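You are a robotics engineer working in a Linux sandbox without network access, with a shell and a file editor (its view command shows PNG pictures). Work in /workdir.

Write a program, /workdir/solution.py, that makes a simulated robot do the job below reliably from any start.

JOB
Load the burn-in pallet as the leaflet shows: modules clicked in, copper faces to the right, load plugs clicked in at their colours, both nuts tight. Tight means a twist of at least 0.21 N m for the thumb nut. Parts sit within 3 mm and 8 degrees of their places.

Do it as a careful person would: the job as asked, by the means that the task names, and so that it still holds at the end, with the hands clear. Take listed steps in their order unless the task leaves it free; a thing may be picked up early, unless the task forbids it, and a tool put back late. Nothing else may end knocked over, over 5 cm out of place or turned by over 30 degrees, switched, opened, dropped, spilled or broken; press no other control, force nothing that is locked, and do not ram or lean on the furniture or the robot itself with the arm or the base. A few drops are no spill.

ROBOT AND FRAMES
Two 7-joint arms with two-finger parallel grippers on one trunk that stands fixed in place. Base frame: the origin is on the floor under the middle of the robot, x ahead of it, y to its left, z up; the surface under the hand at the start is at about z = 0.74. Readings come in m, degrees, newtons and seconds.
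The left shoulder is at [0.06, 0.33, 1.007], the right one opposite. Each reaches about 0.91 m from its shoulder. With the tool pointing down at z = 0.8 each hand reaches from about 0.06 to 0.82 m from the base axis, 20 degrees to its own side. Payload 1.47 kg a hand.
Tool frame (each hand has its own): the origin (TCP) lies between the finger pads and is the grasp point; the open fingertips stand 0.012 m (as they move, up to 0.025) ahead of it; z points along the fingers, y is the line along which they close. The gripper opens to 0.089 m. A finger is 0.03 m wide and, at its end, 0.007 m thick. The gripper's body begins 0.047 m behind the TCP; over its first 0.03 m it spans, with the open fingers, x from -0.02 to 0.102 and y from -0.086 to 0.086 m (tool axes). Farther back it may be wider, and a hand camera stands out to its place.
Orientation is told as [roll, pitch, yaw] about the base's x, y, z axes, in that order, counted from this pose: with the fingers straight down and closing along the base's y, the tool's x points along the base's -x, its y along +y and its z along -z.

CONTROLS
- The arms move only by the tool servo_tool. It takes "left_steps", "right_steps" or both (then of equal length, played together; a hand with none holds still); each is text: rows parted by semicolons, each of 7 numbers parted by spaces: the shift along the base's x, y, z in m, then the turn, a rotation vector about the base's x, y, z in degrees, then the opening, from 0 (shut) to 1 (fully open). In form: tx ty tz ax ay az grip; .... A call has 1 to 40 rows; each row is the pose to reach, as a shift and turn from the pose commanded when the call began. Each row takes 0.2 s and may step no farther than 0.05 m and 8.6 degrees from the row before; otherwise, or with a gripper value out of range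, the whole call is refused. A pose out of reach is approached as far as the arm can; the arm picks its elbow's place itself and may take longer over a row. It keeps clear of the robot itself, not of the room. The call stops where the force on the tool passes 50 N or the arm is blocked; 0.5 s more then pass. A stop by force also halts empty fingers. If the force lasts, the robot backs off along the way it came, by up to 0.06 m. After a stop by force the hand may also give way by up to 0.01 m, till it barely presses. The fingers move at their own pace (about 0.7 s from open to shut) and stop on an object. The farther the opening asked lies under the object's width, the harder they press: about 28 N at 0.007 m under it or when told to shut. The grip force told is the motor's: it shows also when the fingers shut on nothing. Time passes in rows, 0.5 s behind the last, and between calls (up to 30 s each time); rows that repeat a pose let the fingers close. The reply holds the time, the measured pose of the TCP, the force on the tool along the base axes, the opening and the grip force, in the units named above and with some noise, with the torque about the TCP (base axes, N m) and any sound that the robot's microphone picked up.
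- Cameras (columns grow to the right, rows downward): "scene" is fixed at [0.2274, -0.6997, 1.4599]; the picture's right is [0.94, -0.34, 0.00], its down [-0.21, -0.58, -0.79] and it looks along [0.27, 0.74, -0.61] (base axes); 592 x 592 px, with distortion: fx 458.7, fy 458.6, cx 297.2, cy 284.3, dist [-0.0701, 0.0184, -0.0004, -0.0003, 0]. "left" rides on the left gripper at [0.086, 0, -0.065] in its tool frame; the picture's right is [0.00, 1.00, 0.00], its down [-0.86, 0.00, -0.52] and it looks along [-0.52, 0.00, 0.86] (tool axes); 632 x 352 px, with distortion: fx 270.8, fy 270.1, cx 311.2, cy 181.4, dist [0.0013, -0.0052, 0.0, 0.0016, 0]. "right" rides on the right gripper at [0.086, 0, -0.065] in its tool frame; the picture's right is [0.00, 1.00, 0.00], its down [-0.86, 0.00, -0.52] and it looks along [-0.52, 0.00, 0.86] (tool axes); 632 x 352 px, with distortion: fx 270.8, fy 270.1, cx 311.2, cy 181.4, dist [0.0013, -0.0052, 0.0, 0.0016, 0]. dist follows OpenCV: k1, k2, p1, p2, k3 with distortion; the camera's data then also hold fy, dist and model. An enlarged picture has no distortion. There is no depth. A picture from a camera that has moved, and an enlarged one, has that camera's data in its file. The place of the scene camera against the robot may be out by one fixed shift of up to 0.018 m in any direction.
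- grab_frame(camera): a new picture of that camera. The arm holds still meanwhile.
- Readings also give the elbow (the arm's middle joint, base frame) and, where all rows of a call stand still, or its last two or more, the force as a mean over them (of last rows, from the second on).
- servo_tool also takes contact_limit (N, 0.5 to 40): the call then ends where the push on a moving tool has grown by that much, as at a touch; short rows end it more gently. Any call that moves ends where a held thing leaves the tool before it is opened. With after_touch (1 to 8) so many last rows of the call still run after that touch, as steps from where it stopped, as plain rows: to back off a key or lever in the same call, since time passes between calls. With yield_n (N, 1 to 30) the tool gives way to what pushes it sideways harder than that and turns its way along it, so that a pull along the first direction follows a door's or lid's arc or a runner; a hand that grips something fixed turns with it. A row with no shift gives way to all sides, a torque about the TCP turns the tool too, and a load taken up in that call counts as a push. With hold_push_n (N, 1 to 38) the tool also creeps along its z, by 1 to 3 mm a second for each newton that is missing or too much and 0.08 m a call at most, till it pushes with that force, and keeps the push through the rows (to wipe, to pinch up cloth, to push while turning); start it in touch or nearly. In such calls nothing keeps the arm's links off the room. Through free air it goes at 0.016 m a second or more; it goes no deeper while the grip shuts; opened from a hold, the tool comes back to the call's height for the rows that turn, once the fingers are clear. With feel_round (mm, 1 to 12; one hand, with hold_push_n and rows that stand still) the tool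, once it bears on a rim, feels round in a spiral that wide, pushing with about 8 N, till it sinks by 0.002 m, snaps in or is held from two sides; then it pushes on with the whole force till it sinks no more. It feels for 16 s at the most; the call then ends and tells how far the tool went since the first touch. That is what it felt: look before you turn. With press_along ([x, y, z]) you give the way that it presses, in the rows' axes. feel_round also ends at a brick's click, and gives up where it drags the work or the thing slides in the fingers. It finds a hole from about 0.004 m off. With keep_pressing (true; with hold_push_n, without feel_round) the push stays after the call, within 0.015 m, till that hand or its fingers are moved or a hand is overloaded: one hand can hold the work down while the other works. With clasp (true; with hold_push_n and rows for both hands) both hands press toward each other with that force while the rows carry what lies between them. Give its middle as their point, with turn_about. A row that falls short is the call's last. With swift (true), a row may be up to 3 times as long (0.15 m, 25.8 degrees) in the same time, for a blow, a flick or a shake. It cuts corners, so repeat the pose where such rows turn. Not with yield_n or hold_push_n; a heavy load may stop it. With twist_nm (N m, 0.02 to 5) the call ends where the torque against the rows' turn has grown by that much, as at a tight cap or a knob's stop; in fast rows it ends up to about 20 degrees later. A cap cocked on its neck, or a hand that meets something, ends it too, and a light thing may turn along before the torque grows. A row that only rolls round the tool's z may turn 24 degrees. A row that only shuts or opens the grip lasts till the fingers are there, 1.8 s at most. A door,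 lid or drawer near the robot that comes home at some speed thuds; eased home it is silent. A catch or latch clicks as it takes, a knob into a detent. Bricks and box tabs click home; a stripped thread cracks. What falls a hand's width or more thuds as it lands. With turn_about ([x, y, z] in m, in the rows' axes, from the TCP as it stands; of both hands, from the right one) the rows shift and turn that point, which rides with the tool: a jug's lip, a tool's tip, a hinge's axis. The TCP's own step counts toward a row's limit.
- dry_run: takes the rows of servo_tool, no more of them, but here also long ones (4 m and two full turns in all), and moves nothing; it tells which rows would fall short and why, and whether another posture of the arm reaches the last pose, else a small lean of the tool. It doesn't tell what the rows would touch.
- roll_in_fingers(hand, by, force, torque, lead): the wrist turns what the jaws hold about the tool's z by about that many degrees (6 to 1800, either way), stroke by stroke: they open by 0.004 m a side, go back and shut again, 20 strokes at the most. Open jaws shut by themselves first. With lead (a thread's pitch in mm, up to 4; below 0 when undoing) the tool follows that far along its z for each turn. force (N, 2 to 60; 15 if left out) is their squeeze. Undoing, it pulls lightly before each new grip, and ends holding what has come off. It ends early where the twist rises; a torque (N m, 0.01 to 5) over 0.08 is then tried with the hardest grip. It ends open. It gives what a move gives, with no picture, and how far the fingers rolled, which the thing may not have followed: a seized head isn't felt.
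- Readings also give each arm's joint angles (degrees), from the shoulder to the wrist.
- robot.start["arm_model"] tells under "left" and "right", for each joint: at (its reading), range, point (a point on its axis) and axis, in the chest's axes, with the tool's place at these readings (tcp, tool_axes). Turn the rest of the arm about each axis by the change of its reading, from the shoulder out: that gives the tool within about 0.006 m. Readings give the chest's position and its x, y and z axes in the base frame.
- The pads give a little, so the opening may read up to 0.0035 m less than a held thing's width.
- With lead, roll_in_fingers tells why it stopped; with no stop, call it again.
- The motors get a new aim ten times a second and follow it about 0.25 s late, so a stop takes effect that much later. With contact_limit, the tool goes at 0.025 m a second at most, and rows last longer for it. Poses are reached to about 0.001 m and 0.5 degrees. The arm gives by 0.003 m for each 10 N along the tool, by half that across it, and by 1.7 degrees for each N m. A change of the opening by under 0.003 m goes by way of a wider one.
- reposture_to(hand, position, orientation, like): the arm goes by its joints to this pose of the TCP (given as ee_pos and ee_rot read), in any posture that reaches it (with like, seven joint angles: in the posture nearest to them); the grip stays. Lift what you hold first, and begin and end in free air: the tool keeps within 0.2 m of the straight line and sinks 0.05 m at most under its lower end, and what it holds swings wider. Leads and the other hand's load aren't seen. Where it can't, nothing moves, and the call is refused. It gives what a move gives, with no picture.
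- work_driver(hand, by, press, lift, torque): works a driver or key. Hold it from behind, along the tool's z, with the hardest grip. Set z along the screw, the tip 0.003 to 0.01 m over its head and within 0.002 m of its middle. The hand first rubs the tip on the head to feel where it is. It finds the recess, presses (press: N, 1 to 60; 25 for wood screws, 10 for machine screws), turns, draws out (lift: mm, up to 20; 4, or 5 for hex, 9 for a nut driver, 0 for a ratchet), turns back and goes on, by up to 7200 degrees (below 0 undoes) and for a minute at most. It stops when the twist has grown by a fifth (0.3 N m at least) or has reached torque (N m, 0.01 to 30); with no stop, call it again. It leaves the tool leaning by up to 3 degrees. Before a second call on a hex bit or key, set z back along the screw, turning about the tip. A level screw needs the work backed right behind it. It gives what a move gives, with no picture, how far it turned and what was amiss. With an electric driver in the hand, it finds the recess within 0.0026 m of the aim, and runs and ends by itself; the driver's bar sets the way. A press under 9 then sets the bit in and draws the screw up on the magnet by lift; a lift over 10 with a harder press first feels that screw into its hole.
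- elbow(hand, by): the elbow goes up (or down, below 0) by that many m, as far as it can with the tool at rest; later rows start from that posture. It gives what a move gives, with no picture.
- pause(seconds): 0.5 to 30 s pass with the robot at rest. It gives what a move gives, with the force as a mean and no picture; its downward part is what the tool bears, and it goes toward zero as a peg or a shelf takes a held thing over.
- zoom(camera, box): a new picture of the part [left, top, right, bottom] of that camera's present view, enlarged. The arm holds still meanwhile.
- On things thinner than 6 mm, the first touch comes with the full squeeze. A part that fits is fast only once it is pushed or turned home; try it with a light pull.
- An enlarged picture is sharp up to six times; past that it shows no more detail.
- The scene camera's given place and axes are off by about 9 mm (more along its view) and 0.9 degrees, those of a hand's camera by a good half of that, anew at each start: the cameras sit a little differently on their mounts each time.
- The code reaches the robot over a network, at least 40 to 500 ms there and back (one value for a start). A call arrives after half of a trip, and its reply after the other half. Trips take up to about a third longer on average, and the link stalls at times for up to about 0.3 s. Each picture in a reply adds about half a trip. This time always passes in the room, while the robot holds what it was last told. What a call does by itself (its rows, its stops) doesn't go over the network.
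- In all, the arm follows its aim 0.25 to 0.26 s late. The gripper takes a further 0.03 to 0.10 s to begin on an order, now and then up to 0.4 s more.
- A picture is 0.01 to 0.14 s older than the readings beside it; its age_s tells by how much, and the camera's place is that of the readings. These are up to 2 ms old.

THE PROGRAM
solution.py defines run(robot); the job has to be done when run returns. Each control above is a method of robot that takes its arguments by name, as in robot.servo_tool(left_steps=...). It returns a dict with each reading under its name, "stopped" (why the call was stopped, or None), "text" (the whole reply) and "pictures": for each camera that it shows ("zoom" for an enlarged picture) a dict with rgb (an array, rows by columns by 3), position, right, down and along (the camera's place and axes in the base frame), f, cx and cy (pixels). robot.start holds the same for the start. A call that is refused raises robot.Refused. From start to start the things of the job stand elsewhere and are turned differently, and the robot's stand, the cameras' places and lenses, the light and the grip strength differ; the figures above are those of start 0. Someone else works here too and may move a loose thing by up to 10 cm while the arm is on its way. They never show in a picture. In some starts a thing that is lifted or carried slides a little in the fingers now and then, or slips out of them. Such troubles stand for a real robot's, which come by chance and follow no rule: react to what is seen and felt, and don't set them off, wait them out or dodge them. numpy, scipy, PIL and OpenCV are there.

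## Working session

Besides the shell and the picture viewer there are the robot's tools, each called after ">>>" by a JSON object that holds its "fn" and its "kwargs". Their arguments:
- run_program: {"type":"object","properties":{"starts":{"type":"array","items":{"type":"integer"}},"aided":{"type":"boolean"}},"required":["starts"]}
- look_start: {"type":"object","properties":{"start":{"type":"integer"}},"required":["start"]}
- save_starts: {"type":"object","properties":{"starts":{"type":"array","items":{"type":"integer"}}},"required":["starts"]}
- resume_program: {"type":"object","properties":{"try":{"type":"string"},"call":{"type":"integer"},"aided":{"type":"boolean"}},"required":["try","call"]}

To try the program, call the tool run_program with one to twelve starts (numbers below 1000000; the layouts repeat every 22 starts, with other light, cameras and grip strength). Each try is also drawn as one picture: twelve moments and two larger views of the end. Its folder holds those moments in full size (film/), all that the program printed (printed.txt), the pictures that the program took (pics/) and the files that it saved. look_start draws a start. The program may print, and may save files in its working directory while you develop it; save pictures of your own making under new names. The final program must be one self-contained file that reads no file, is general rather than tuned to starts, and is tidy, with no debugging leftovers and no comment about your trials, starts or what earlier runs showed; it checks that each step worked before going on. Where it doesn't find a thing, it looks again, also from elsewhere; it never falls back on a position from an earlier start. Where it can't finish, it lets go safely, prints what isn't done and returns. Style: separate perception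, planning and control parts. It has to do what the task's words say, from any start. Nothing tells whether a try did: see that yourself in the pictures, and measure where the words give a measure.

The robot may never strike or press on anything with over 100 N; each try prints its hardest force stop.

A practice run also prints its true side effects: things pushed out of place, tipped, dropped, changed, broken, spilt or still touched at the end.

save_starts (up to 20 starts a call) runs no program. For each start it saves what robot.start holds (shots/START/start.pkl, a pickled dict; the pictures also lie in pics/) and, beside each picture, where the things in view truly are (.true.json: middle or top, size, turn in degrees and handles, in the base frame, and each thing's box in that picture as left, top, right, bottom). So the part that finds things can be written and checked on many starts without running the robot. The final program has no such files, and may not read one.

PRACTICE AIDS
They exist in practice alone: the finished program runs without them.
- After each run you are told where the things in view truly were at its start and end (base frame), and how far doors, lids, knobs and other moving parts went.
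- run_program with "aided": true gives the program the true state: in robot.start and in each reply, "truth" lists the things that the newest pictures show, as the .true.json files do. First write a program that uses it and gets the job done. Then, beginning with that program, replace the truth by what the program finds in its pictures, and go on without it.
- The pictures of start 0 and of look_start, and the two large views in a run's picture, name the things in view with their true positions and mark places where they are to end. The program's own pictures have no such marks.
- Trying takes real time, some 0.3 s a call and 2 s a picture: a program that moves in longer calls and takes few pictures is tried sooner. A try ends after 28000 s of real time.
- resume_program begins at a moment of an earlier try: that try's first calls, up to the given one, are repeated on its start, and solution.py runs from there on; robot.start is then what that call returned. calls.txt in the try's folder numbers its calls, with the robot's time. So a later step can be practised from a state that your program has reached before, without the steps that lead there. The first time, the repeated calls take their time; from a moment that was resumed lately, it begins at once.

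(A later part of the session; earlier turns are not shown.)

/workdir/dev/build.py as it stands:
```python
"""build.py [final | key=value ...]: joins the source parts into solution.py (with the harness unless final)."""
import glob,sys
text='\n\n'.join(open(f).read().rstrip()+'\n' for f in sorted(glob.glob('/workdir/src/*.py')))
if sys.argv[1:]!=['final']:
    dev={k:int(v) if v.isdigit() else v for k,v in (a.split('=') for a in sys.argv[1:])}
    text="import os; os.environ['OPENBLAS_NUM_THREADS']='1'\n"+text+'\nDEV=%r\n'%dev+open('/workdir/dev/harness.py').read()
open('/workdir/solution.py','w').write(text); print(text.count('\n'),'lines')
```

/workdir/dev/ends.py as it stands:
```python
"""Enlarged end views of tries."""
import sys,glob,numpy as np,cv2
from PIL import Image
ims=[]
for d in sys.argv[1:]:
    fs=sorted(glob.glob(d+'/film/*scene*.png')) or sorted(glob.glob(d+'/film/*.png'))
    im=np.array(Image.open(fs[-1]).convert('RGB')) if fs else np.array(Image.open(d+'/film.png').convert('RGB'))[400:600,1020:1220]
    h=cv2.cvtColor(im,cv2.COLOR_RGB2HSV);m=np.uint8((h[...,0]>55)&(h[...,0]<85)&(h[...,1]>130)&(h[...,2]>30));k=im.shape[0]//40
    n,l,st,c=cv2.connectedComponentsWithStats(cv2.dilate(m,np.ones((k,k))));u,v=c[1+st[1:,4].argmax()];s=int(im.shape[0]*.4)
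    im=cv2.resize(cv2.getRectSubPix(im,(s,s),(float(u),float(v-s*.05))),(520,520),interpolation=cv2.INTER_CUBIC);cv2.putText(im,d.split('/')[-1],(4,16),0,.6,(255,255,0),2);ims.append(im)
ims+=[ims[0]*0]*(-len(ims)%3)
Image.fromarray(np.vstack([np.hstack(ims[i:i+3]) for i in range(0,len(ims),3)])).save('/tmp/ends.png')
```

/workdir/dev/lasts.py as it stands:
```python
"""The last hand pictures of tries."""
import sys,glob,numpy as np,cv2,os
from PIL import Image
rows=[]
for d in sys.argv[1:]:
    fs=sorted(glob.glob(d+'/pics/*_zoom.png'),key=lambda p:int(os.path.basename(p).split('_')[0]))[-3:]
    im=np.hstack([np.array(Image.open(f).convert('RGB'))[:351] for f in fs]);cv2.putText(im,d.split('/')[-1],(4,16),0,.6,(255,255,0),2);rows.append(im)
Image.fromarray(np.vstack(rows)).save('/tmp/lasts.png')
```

View /tmp/ends.png

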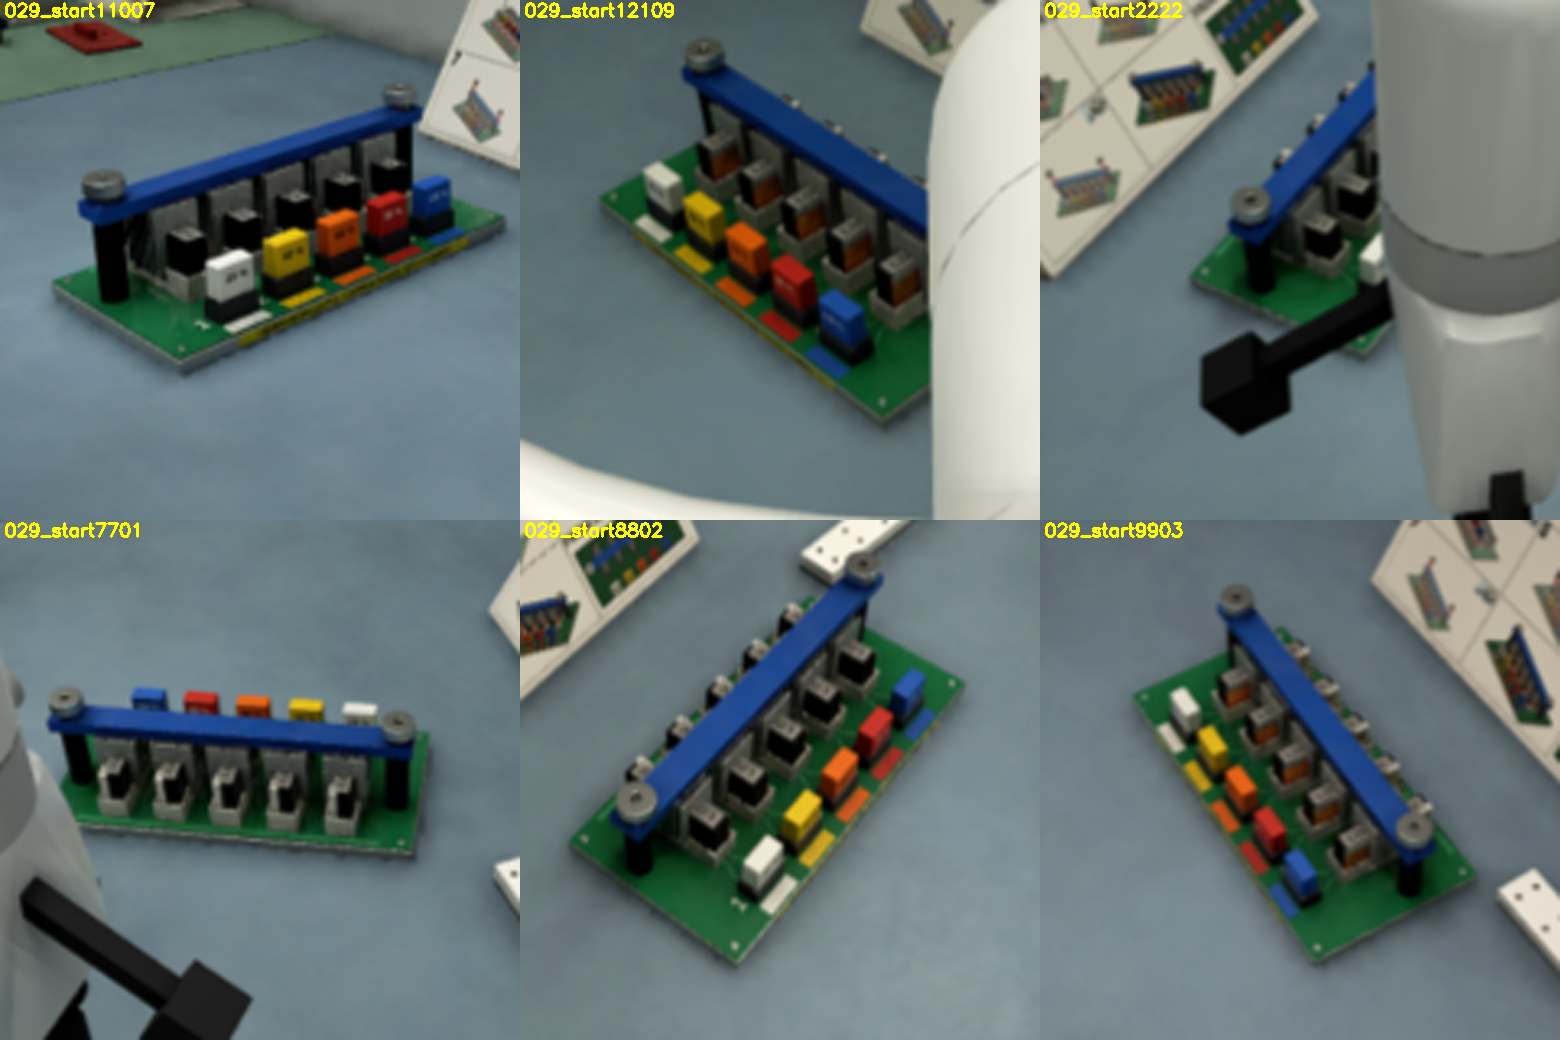

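View /tmp/lasts.png

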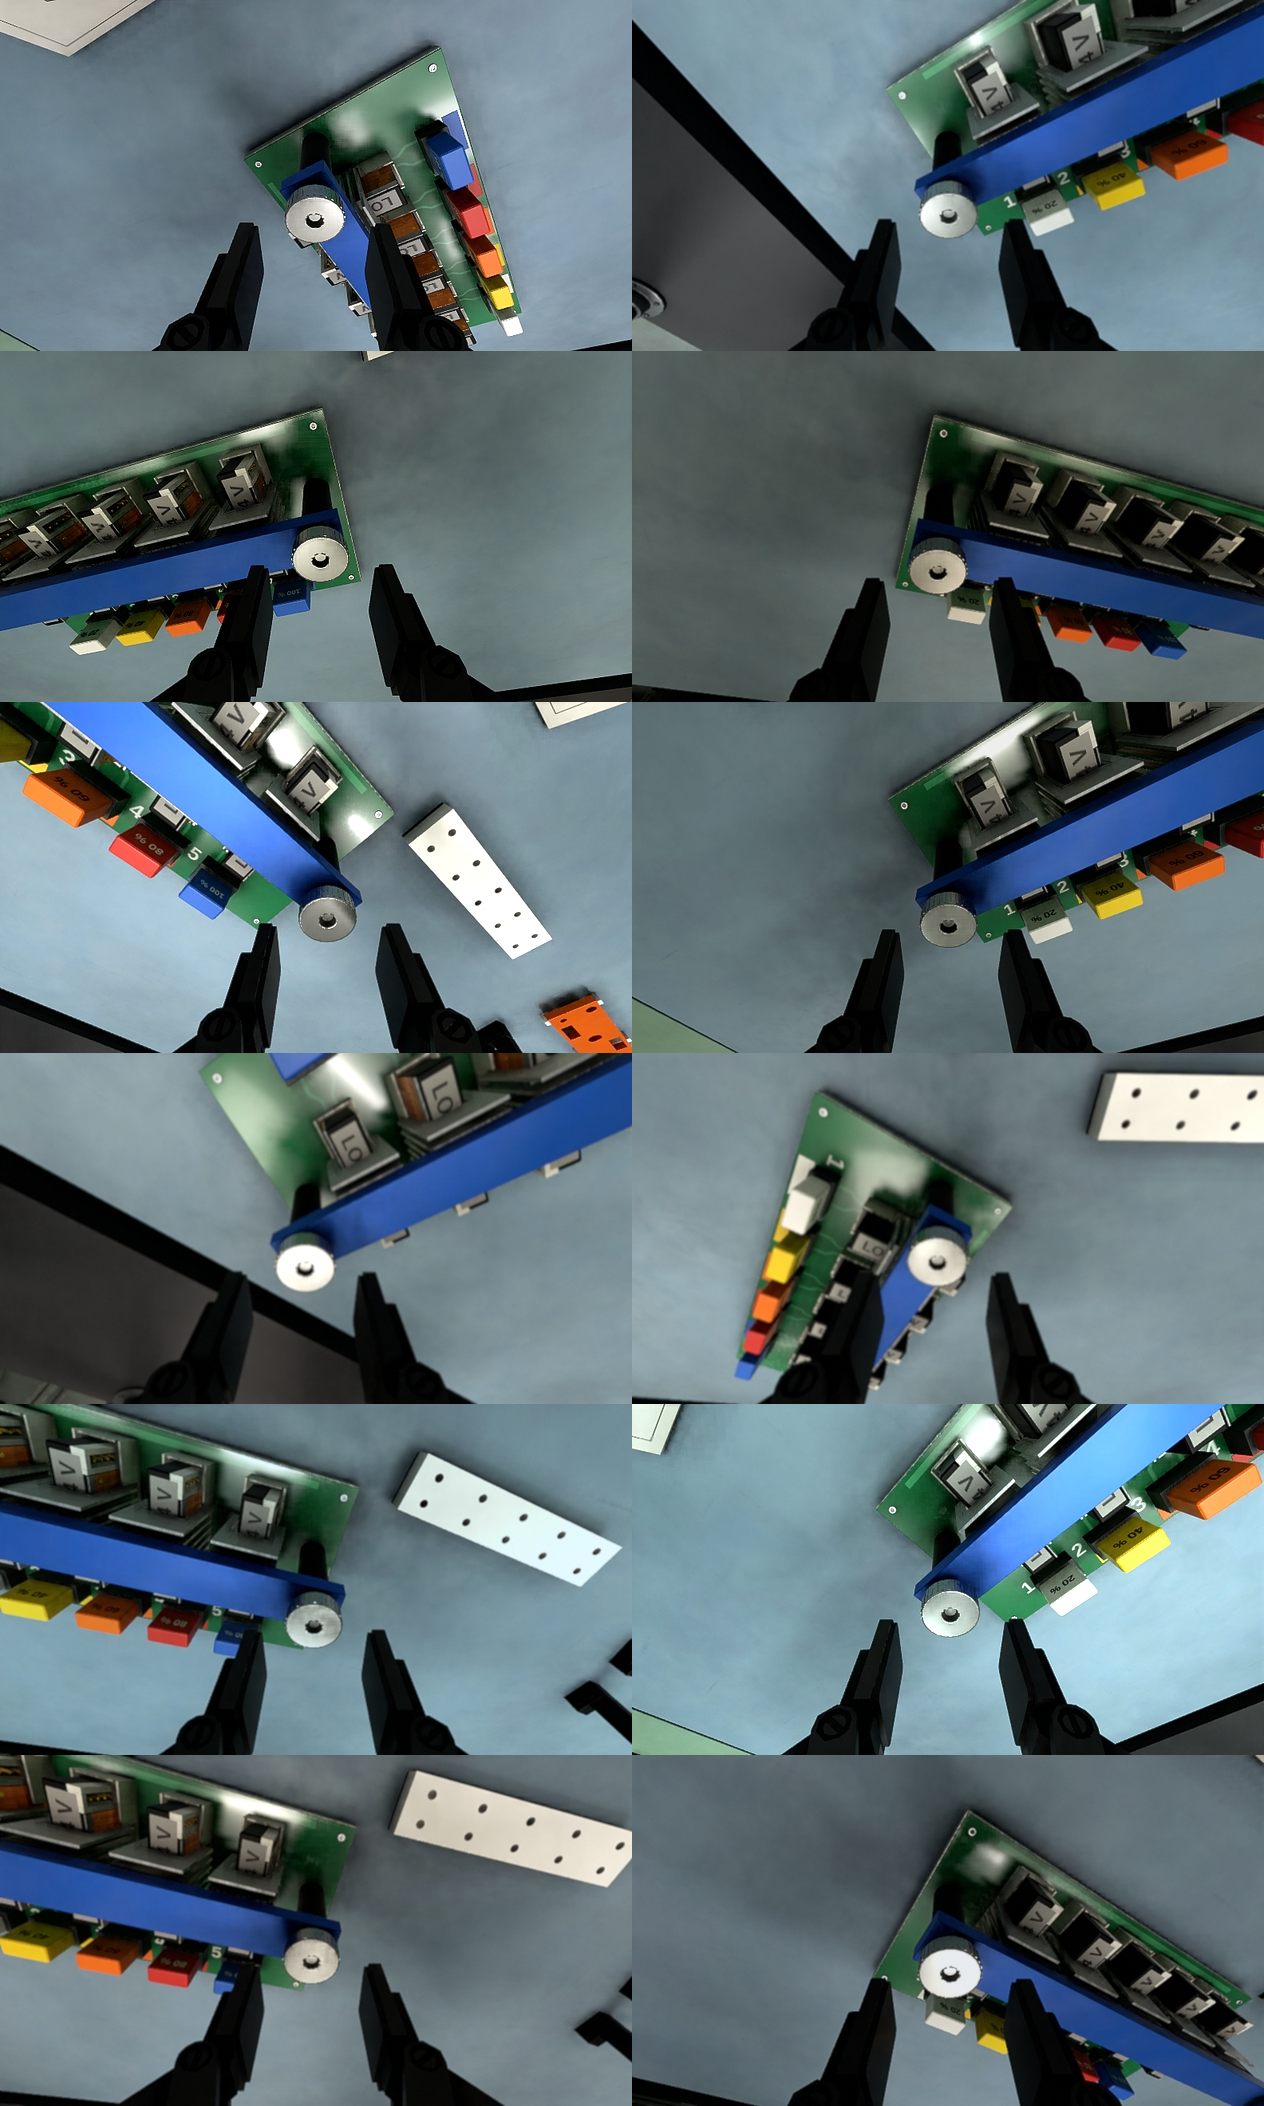

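```bash
cd /workdir && cp solution.py /tmp/sol_before.py && python3 dev/build.py final && cmp solution.py /tmp/sol_before.py && echo same && wc -l solution.py && diff -rq src old/src_029; df -h . | tail -1; free -m | head -2
```

```text
2972 lines
same
2972 solution.py
/dev/vda        252G  3.6G   78G   5% /
               total        used        free      shared  buff/cache   available
Mem:            3984         295        3751          13         123        3689
```

>>> {"fn": "run_program", "kwargs": {"starts": [13210,14311,15412,16515,17616,22005]}}

```text
start 13210: the program ran to its end; ended at 1389 s after 467 calls; force stops 0; side effects: none; picture: runs/030_start13210/film.png
truly, at the start (base frame, m): burn-in pallet middle [0.534, -0.026, 0.793], turned -84.0 degrees; locking bar middle [0.736, -0.019, 0.746], turned -93.0 degrees; heat sink middle [0.621, -0.398, 0.767], turned 36.0 degrees; heat sink middle [0.615, -0.302, 0.767], turned 29.0 degrees; heat sink middle [0.749, -0.445, 0.767], turned 140.0 degrees; heat sink middle [0.78, -0.302, 0.767], turned 26.0 degrees; heat sink middle [0.459, -0.431, 0.767], turned 40.0 degrees; long sleeve middle [0.825, 0.262, 0.773], turned -165.0 degrees; long sleeve middle [0.495, 0.368, 0.773], turned -60.0 degrees; power module middle [0.505, 0.203, 0.761], turned -59.0 degrees; power module middle [0.555, 0.276, 0.761], turned -80.0 degrees; power module middle [0.573, 0.42, 0.761], turned -2.0 degrees; power module middle [0.69, 0.188, 0.761], turned 80.0 degrees; power module middle [0.696, 0.285, 0.761], turned -18.0 degrees; white load plug middle [0.697, -0.259, 0.768], turned 2.0 degrees; yellow load plug middle [0.69, -0.423, 0.748], turned -22.0 degrees
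truly, at the end (base frame, m): burn-in pallet middle [0.533, -0.027, 0.793], turned -85.0 degrees; locking bar middle [0.558, -0.025, 0.826], turned -85.0 degrees; heat sink middle [0.554, 0.028, 0.793], turned 95.0 degrees; heat sink middle [0.548, 0.079, 0.793], turned 95.0 degrees; heat sink middle [0.562, -0.077, 0.793], turned -84.0 degrees; heat sink middle [0.569, -0.127, 0.793], turned 95.0 degrees; heat sink middle [0.559, -0.024, 0.793], turned 95.0 degrees; long sleeve middle [0.543, 0.125, 0.787], turned 140.0 degrees; long sleeve middle [0.573, -0.173, 0.787], turned -129.0 degrees; power module middle [0.568, -0.127, 0.779], turned -85.0 degrees; power module middle [0.563, -0.077, 0.779], turned -85.0 degrees; power module middle [0.553, 0.027, 0.779], turned -84.0 degrees; power module middle [0.548, 0.079, 0.779], turned -84.0 degrees; power module middle [0.558, -0.025, 0.779], turned -85.0 degrees; white load plug middle [0.465, 0.071, 0.777], turned 95.0 degrees; yellow load plug middle [0.47, 0.02, 0.777], turned 95.0 degrees
Trouble: the power module slipped out of the fingers.
Trouble: the orange load plug slipped out of the fingers.
The pallet is loaded.

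start 14311: the program ran to its end; ended at 1753 s after 630 calls; force stops 0; side effects: none; picture: runs/030_start14311/film.png
truly, at the start (base frame, m): burn-in pallet middle [0.532, 0.132, 0.793], turned -66.0 degrees; locking bar middle [0.742, 0.123, 0.746], turned -92.0 degrees; heat sink middle [0.804, -0.205, 0.767], turned 140.0 degrees; heat sink middle [0.42, -0.236, 0.767], turned -75.0 degrees; heat sink middle [0.49, -0.221, 0.767], turned -50.0 degrees; heat sink middle [0.367, -0.12, 0.767], turned -64.0 degrees; heat sink middle [0.777, -0.291, 0.767], turned -133.0 degrees; long sleeve middle [0.835, 0.487, 0.773], turned 177.0 degrees; long sleeve middle [0.534, 0.423, 0.773], turned 138.0 degrees; power module middle [0.406, 0.392, 0.761], turned -167.0 degrees; power module middle [0.593, 0.477, 0.761], turned -82.0 degrees; power module middle [0.56, 0.566, 0.761], turned 95.0 degrees; power module middle [0.64, 0.368, 0.761], turned -83.0 degrees; power module middle [0.744, 0.426, 0.761], turned -86.0 degrees; white load plug middle [0.744, -0.136, 0.748], turned 67.0 degrees; yellow load plug middle [0.744, -0.2, 0.748], turned -15.0 degrees
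truly, at the end (base frame, m): burn-in pallet middle [0.532, 0.132, 0.793], turned -66.0 degrees; locking bar middle [0.554, 0.143, 0.826], turned -66.0 degrees; heat sink middle [0.598, 0.048, 0.793], turned -66.0 degrees; heat sink middle [0.533, 0.19, 0.793], turned -65.0 degrees; heat sink middle [0.554, 0.142, 0.793], turned 114.0 degrees; heat sink middle [0.511, 0.237, 0.793], turned -66.0 degrees; heat sink middle [0.577, 0.095, 0.793], turned -66.0 degrees; long sleeve middle [0.493, 0.279, 0.787], turned 126.0 degrees; long sleeve middle [0.617, 0.006, 0.787], turned 12.0 degrees; power module middle [0.533, 0.19, 0.779], turned -66.0 degrees; power module middle [0.576, 0.095, 0.779], turned -66.0 degrees; power module middle [0.555, 0.142, 0.779], turned -66.0 degrees; power module middle [0.512, 0.237, 0.779], turned -66.0 degrees; power module middle [0.598, 0.047, 0.779], turned -66.0 degrees; white load plug middle [0.436, 0.203, 0.777], turned -67.0 degrees; yellow load plug middle [0.458, 0.156, 0.777], turned 114.0 degrees
Trouble: the power module slipped out of the fingers.
Trouble: the power module slipped out of the fingers.
Trouble: the power module slipped out of the fingers.
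Trouble: the heat sink is not where it was.
Trouble: the blue load plug does not go in.
Trouble: the white load plug slipped out of the fingers.
Trouble: the locking bar is not in its seat.
The pallet is loaded.

start 15412: the program ran to its end; ended at 1436 s after 470 calls; force stops 0; side effects: none; picture: runs/030_start15412/film.png
truly, at the start (base frame, m): burn-in pallet middle [0.583, 0.08, 0.793], turned -90.0 degrees; locking bar middle [0.739, 0.092, 0.746], turned -96.0 degrees; heat sink middle [0.342, -0.175, 0.767], turned -82.0 degrees; heat sink middle [0.37, 0.003, 0.767], turned 62.0 degrees; heat sink middle [0.445, -0.255, 0.767], turned 46.0 degrees; heat sink middle [0.551, -0.157, 0.767], turned 49.0 degrees; heat sink middle [0.618, -0.215, 0.767], turned 93.0 degrees; long sleeve middle [0.492, 0.398, 0.773], turned -64.0 degrees; long sleeve middle [0.639, 0.388, 0.773], turned 115.0 degrees; power module middle [0.435, 0.253, 0.761], turned -90.0 degrees; power module middle [0.421, 0.43, 0.761], turned 26.0 degrees; power module middle [0.58, 0.458, 0.761], turned 17.0 degrees; power module middle [0.687, 0.301, 0.761], turned -89.0 degrees; power module middle [0.712, 0.343, 0.761], turned -86.0 degrees; white load plug middle [0.698, -0.177, 0.768], turned 0.0 degrees; yellow load plug middle [0.698, -0.253, 0.768], turned 0.0 degrees
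truly, at the end (base frame, m): burn-in pallet middle [0.582, 0.08, 0.793], turned -90.0 degrees; locking bar middle [0.608, 0.08, 0.826], turned -90.0 degrees; heat sink middle [0.609, 0.184, 0.793], turned -90.0 degrees; heat sink middle [0.608, 0.132, 0.793], turned 90.0 degrees; heat sink middle [0.608, -0.024, 0.793], turned 90.0 degrees; heat sink middle [0.608, 0.08, 0.793], turned 90.0 degrees; heat sink middle [0.608, 0.027, 0.793], turned 90.0 degrees; long sleeve middle [0.608, 0.23, 0.787], turned -123.0 degrees; long sleeve middle [0.608, -0.07, 0.787], turned 25.0 degrees; power module middle [0.607, -0.024, 0.779], turned -90.0 degrees; power module middle [0.607, 0.08, 0.779], turned -90.0 degrees; power module middle [0.607, 0.028, 0.779], turned -90.0 degrees; power module middle [0.608, 0.184, 0.779], turned -90.0 degrees; power module middle [0.608, 0.131, 0.779], turned -90.0 degrees; white load plug middle [0.525, 0.184, 0.777], turned 90.0 degrees; yellow load plug middle [0.525, 0.132, 0.777], turned 90.0 degrees
The pallet is loaded.

start 16515: the program ran to its end; ended at 1359 s after 495 calls; force stops 0; side effects: none; picture: runs/030_start16515/film.png
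truly, at the start (base frame, m): burn-in pallet middle [0.477, 0.071, 0.793], turned -94.0 degrees; locking bar middle [0.743, 0.063, 0.746], turned -87.0 degrees; heat sink middle [0.862, -0.234, 0.767], turned 95.0 degrees; heat sink middle [0.65, 0.072, 0.767], turned 14.0 degrees; heat sink middle [0.443, -0.176, 0.767], turned 12.0 degrees; heat sink middle [0.53, -0.189, 0.767], turned -58.0 degrees; heat sink middle [0.482, -0.302, 0.767], turned 39.0 degrees; long sleeve middle [0.634, 0.457, 0.773], turned -117.0 degrees; long sleeve middle [0.708, 0.449, 0.773], turned -68.0 degrees; power module middle [0.494, 0.311, 0.761], turned -102.0 degrees; power module middle [0.61, 0.301, 0.761], turned -93.0 degrees; power module middle [0.498, 0.412, 0.761], turned -155.0 degrees; power module middle [0.636, 0.197, 0.761], turned 17.0 degrees; power module middle [0.601, 0.397, 0.761], turned -104.0 degrees; white load plug middle [0.698, -0.177, 0.768], turned 0.0 degrees; yellow load plug middle [0.781, -0.278, 0.748], turned -86.0 degrees
truly, at the end (base frame, m): burn-in pallet middle [0.476, 0.071, 0.793], turned -94.0 degrees; locking bar middle [0.502, 0.069, 0.826], turned -94.0 degrees; heat sink middle [0.494, -0.034, 0.793], turned 86.0 degrees; heat sink middle [0.509, 0.173, 0.793], turned -94.0 degrees; heat sink middle [0.502, 0.069, 0.793], turned -94.0 degrees; heat sink middle [0.505, 0.121, 0.793], turned 86.0 degrees; heat sink middle [0.498, 0.017, 0.793], turned 86.0 degrees; long sleeve middle [0.512, 0.219, 0.787], turned 103.0 degrees; long sleeve middle [0.491, -0.08, 0.787], turned -133.0 degrees; power module middle [0.498, 0.017, 0.779], turned -94.0 degrees; power module middle [0.494, -0.035, 0.779], turned -94.0 degrees;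 power module middle [0.508, 0.174, 0.779], turned -94.0 degrees; power module middle [0.505, 0.122, 0.779], turned -94.0 degrees; power module middle [0.501, 0.07, 0.779], turned -94.0 degrees; white load plug middle [0.425, 0.179, 0.777], turned 86.0 degrees; yellow load plug middle [0.422, 0.127, 0.777], turned 86.0 degrees
Trouble: the power module slipped out of the fingers.
Trouble: the power module slipped out of the fingers.
The pallet is loaded.

start 17616: the program ran to its end; ended at 1363 s after 486 calls; force stops 0; side effects: none; picture: runs/030_start17616/film.png
truly, at the start (base frame, m): burn-in pallet middle [0.502, 0.102, 0.793], turned 148.0 degrees; locking bar middle [0.745, 0.068, 0.746], turned -89.0 degrees; heat sink middle [0.502, -0.144, 0.767], turned -161.0 degrees; heat sink middle [0.408, -0.298, 0.767], turned 94.0 degrees; heat sink middle [0.683, -0.377, 0.767], turned -141.0 degrees; heat sink middle [0.757, -0.152, 0.767], turned -176.0 degrees; heat sink middle [0.608, -0.127, 0.767], turned -157.0 degrees; long sleeve middle [0.36, 0.388, 0.773], turned 173.0 degrees; long sleeve middle [0.547, 0.482, 0.773], turned 90.0 degrees; power module middle [0.572, 0.301, 0.761], turned -100.0 degrees; power module middle [0.541, 0.373, 0.761], turned -86.0 degrees; power module middle [0.657, 0.423, 0.761], turned 78.0 degrees; power module middle [0.767, 0.346, 0.761], turned -162.0 degrees; power module middle [0.679, 0.373, 0.761], turned -89.0 degrees; white load plug middle [0.636, -0.191, 0.748], turned 123.0 degrees; yellow load plug middle [0.555, -0.222, 0.748], turned -32.0 degrees
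truly, at the end (base frame, m): burn-in pallet middle [0.501, 0.101, 0.793], turned 148.0 degrees; locking bar middle [0.488, 0.08, 0.826], turned -32.0 degrees; heat sink middle [0.489, 0.08, 0.793], turned 148.0 degrees; heat sink middle [0.532, 0.052, 0.793], turned -32.0 degrees; heat sink middle [0.444, 0.107, 0.793], turned 148.0 degrees; heat sink middle [0.577, 0.025, 0.793], turned 149.0 degrees; heat sink middle [0.399, 0.134, 0.793], turned 148.0 degrees; long sleeve middle [0.36, 0.158, 0.787], turned 141.0 degrees; long sleeve middle [0.616, 0.001, 0.787], turned 74.0 degrees; power module middle [0.577, 0.025, 0.779], turned 149.0 degrees; power module middle [0.4, 0.134, 0.779], turned 148.0 degrees; power module middle [0.444, 0.107, 0.779], turned 148.0 degrees; power module middle [0.533, 0.052, 0.779], turned 148.0 degrees; power module middle [0.489, 0.079, 0.779], turned 148.0 degrees; white load plug middle [0.62, 0.096, 0.777], turned -32.0 degrees; yellow load plug middle [0.576, 0.123, 0.777], turned 148.0 degrees
Trouble: the heat sink is not where it was.
The pallet is loaded.

start 22005: the program ran to its end; ended at 1284 s after 454 calls; force stops 0; side effects: none; picture: runs/030_start22005/film.png
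truly, at the start (base frame, m): burn-in pallet middle [0.596, -0.015, 0.793], turned -91.0 degrees; locking bar middle [0.739, -0.015, 0.746], turned -83.0 degrees; heat sink middle [0.452, -0.161, 0.767], turned -9.0 degrees; heat sink middle [0.48, -0.382, 0.767], turned 168.0 degrees; heat sink middle [0.665, -0.452, 0.767], turned -90.0 degrees; heat sink middle [0.768, -0.321, 0.767], turned 160.0 degrees; heat sink middle [0.384, -0.252, 0.767], turned 100.0 degrees; long sleeve middle [0.428, 0.261, 0.773], turned -133.0 degrees; long sleeve middle [0.775, 0.288, 0.773], turned -116.0 degrees; power module middle [0.441, 0.143, 0.761], turned -118.0 degrees; power module middle [0.553, 0.282, 0.761], turned -114.0 degrees; power module middle [0.528, 0.368, 0.761], turned -53.0 degrees; power module middle [0.649, 0.225, 0.761], turned -93.0 degrees; power module middle [0.738, 0.349, 0.761], turned 103.0 degrees; white load plug middle [0.547, -0.235, 0.748], turned -2.0 degrees; yellow load plug middle [0.656, -0.351, 0.748], turned -177.0 degrees
truly, at the end (base frame, m): burn-in pallet middle [0.596, -0.015, 0.793], turned -91.0 degrees; locking bar middle [0.621, -0.016, 0.826], turned -92.0 degrees; heat sink middle [0.623, 0.087, 0.793], turned -92.0 degrees; heat sink middle [0.62, -0.068, 0.793], turned -92.0 degrees; heat sink middle [0.62, -0.016, 0.793], turned 88.0 degrees; heat sink middle [0.618, -0.12, 0.793], turned -91.0 degrees; heat sink middle [0.623, 0.036, 0.793], turned 89.0 degrees; long sleeve middle [0.617, -0.166, 0.787], turned -90.0 degrees; long sleeve middle [0.624, 0.134, 0.787], turned 152.0 degrees; power module middle [0.619, -0.067, 0.779], turned -91.0 degrees; power module middle [0.621, -0.016, 0.779], turned -91.0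 degrees; power module middle [0.622, 0.036, 0.779], turned -91.0 degrees; power module middle [0.618, -0.12, 0.779], turned -91.0 degrees; power module middle [0.623, 0.088, 0.779], turned -92.0 degrees; white load plug middle [0.54, 0.091, 0.777], turned 88.0 degrees; yellow load plug middle [0.539, 0.039, 0.777], turned 89.0 degrees
The pallet is loaded.
```

```bash
cd /workdir && cp -r src old/src_030 && python3 dev/ends.py runs/030_start* && python3 dev/lasts.py runs/030_start*; ls runs/030_start17616 | head; cat runs/030_start17616/printed.txt
```

```text
calls.txt
film
film.png
pics
printed.txt
solution.py
Trouble: the heat sink is not where it was.
The pallet is loaded.
```

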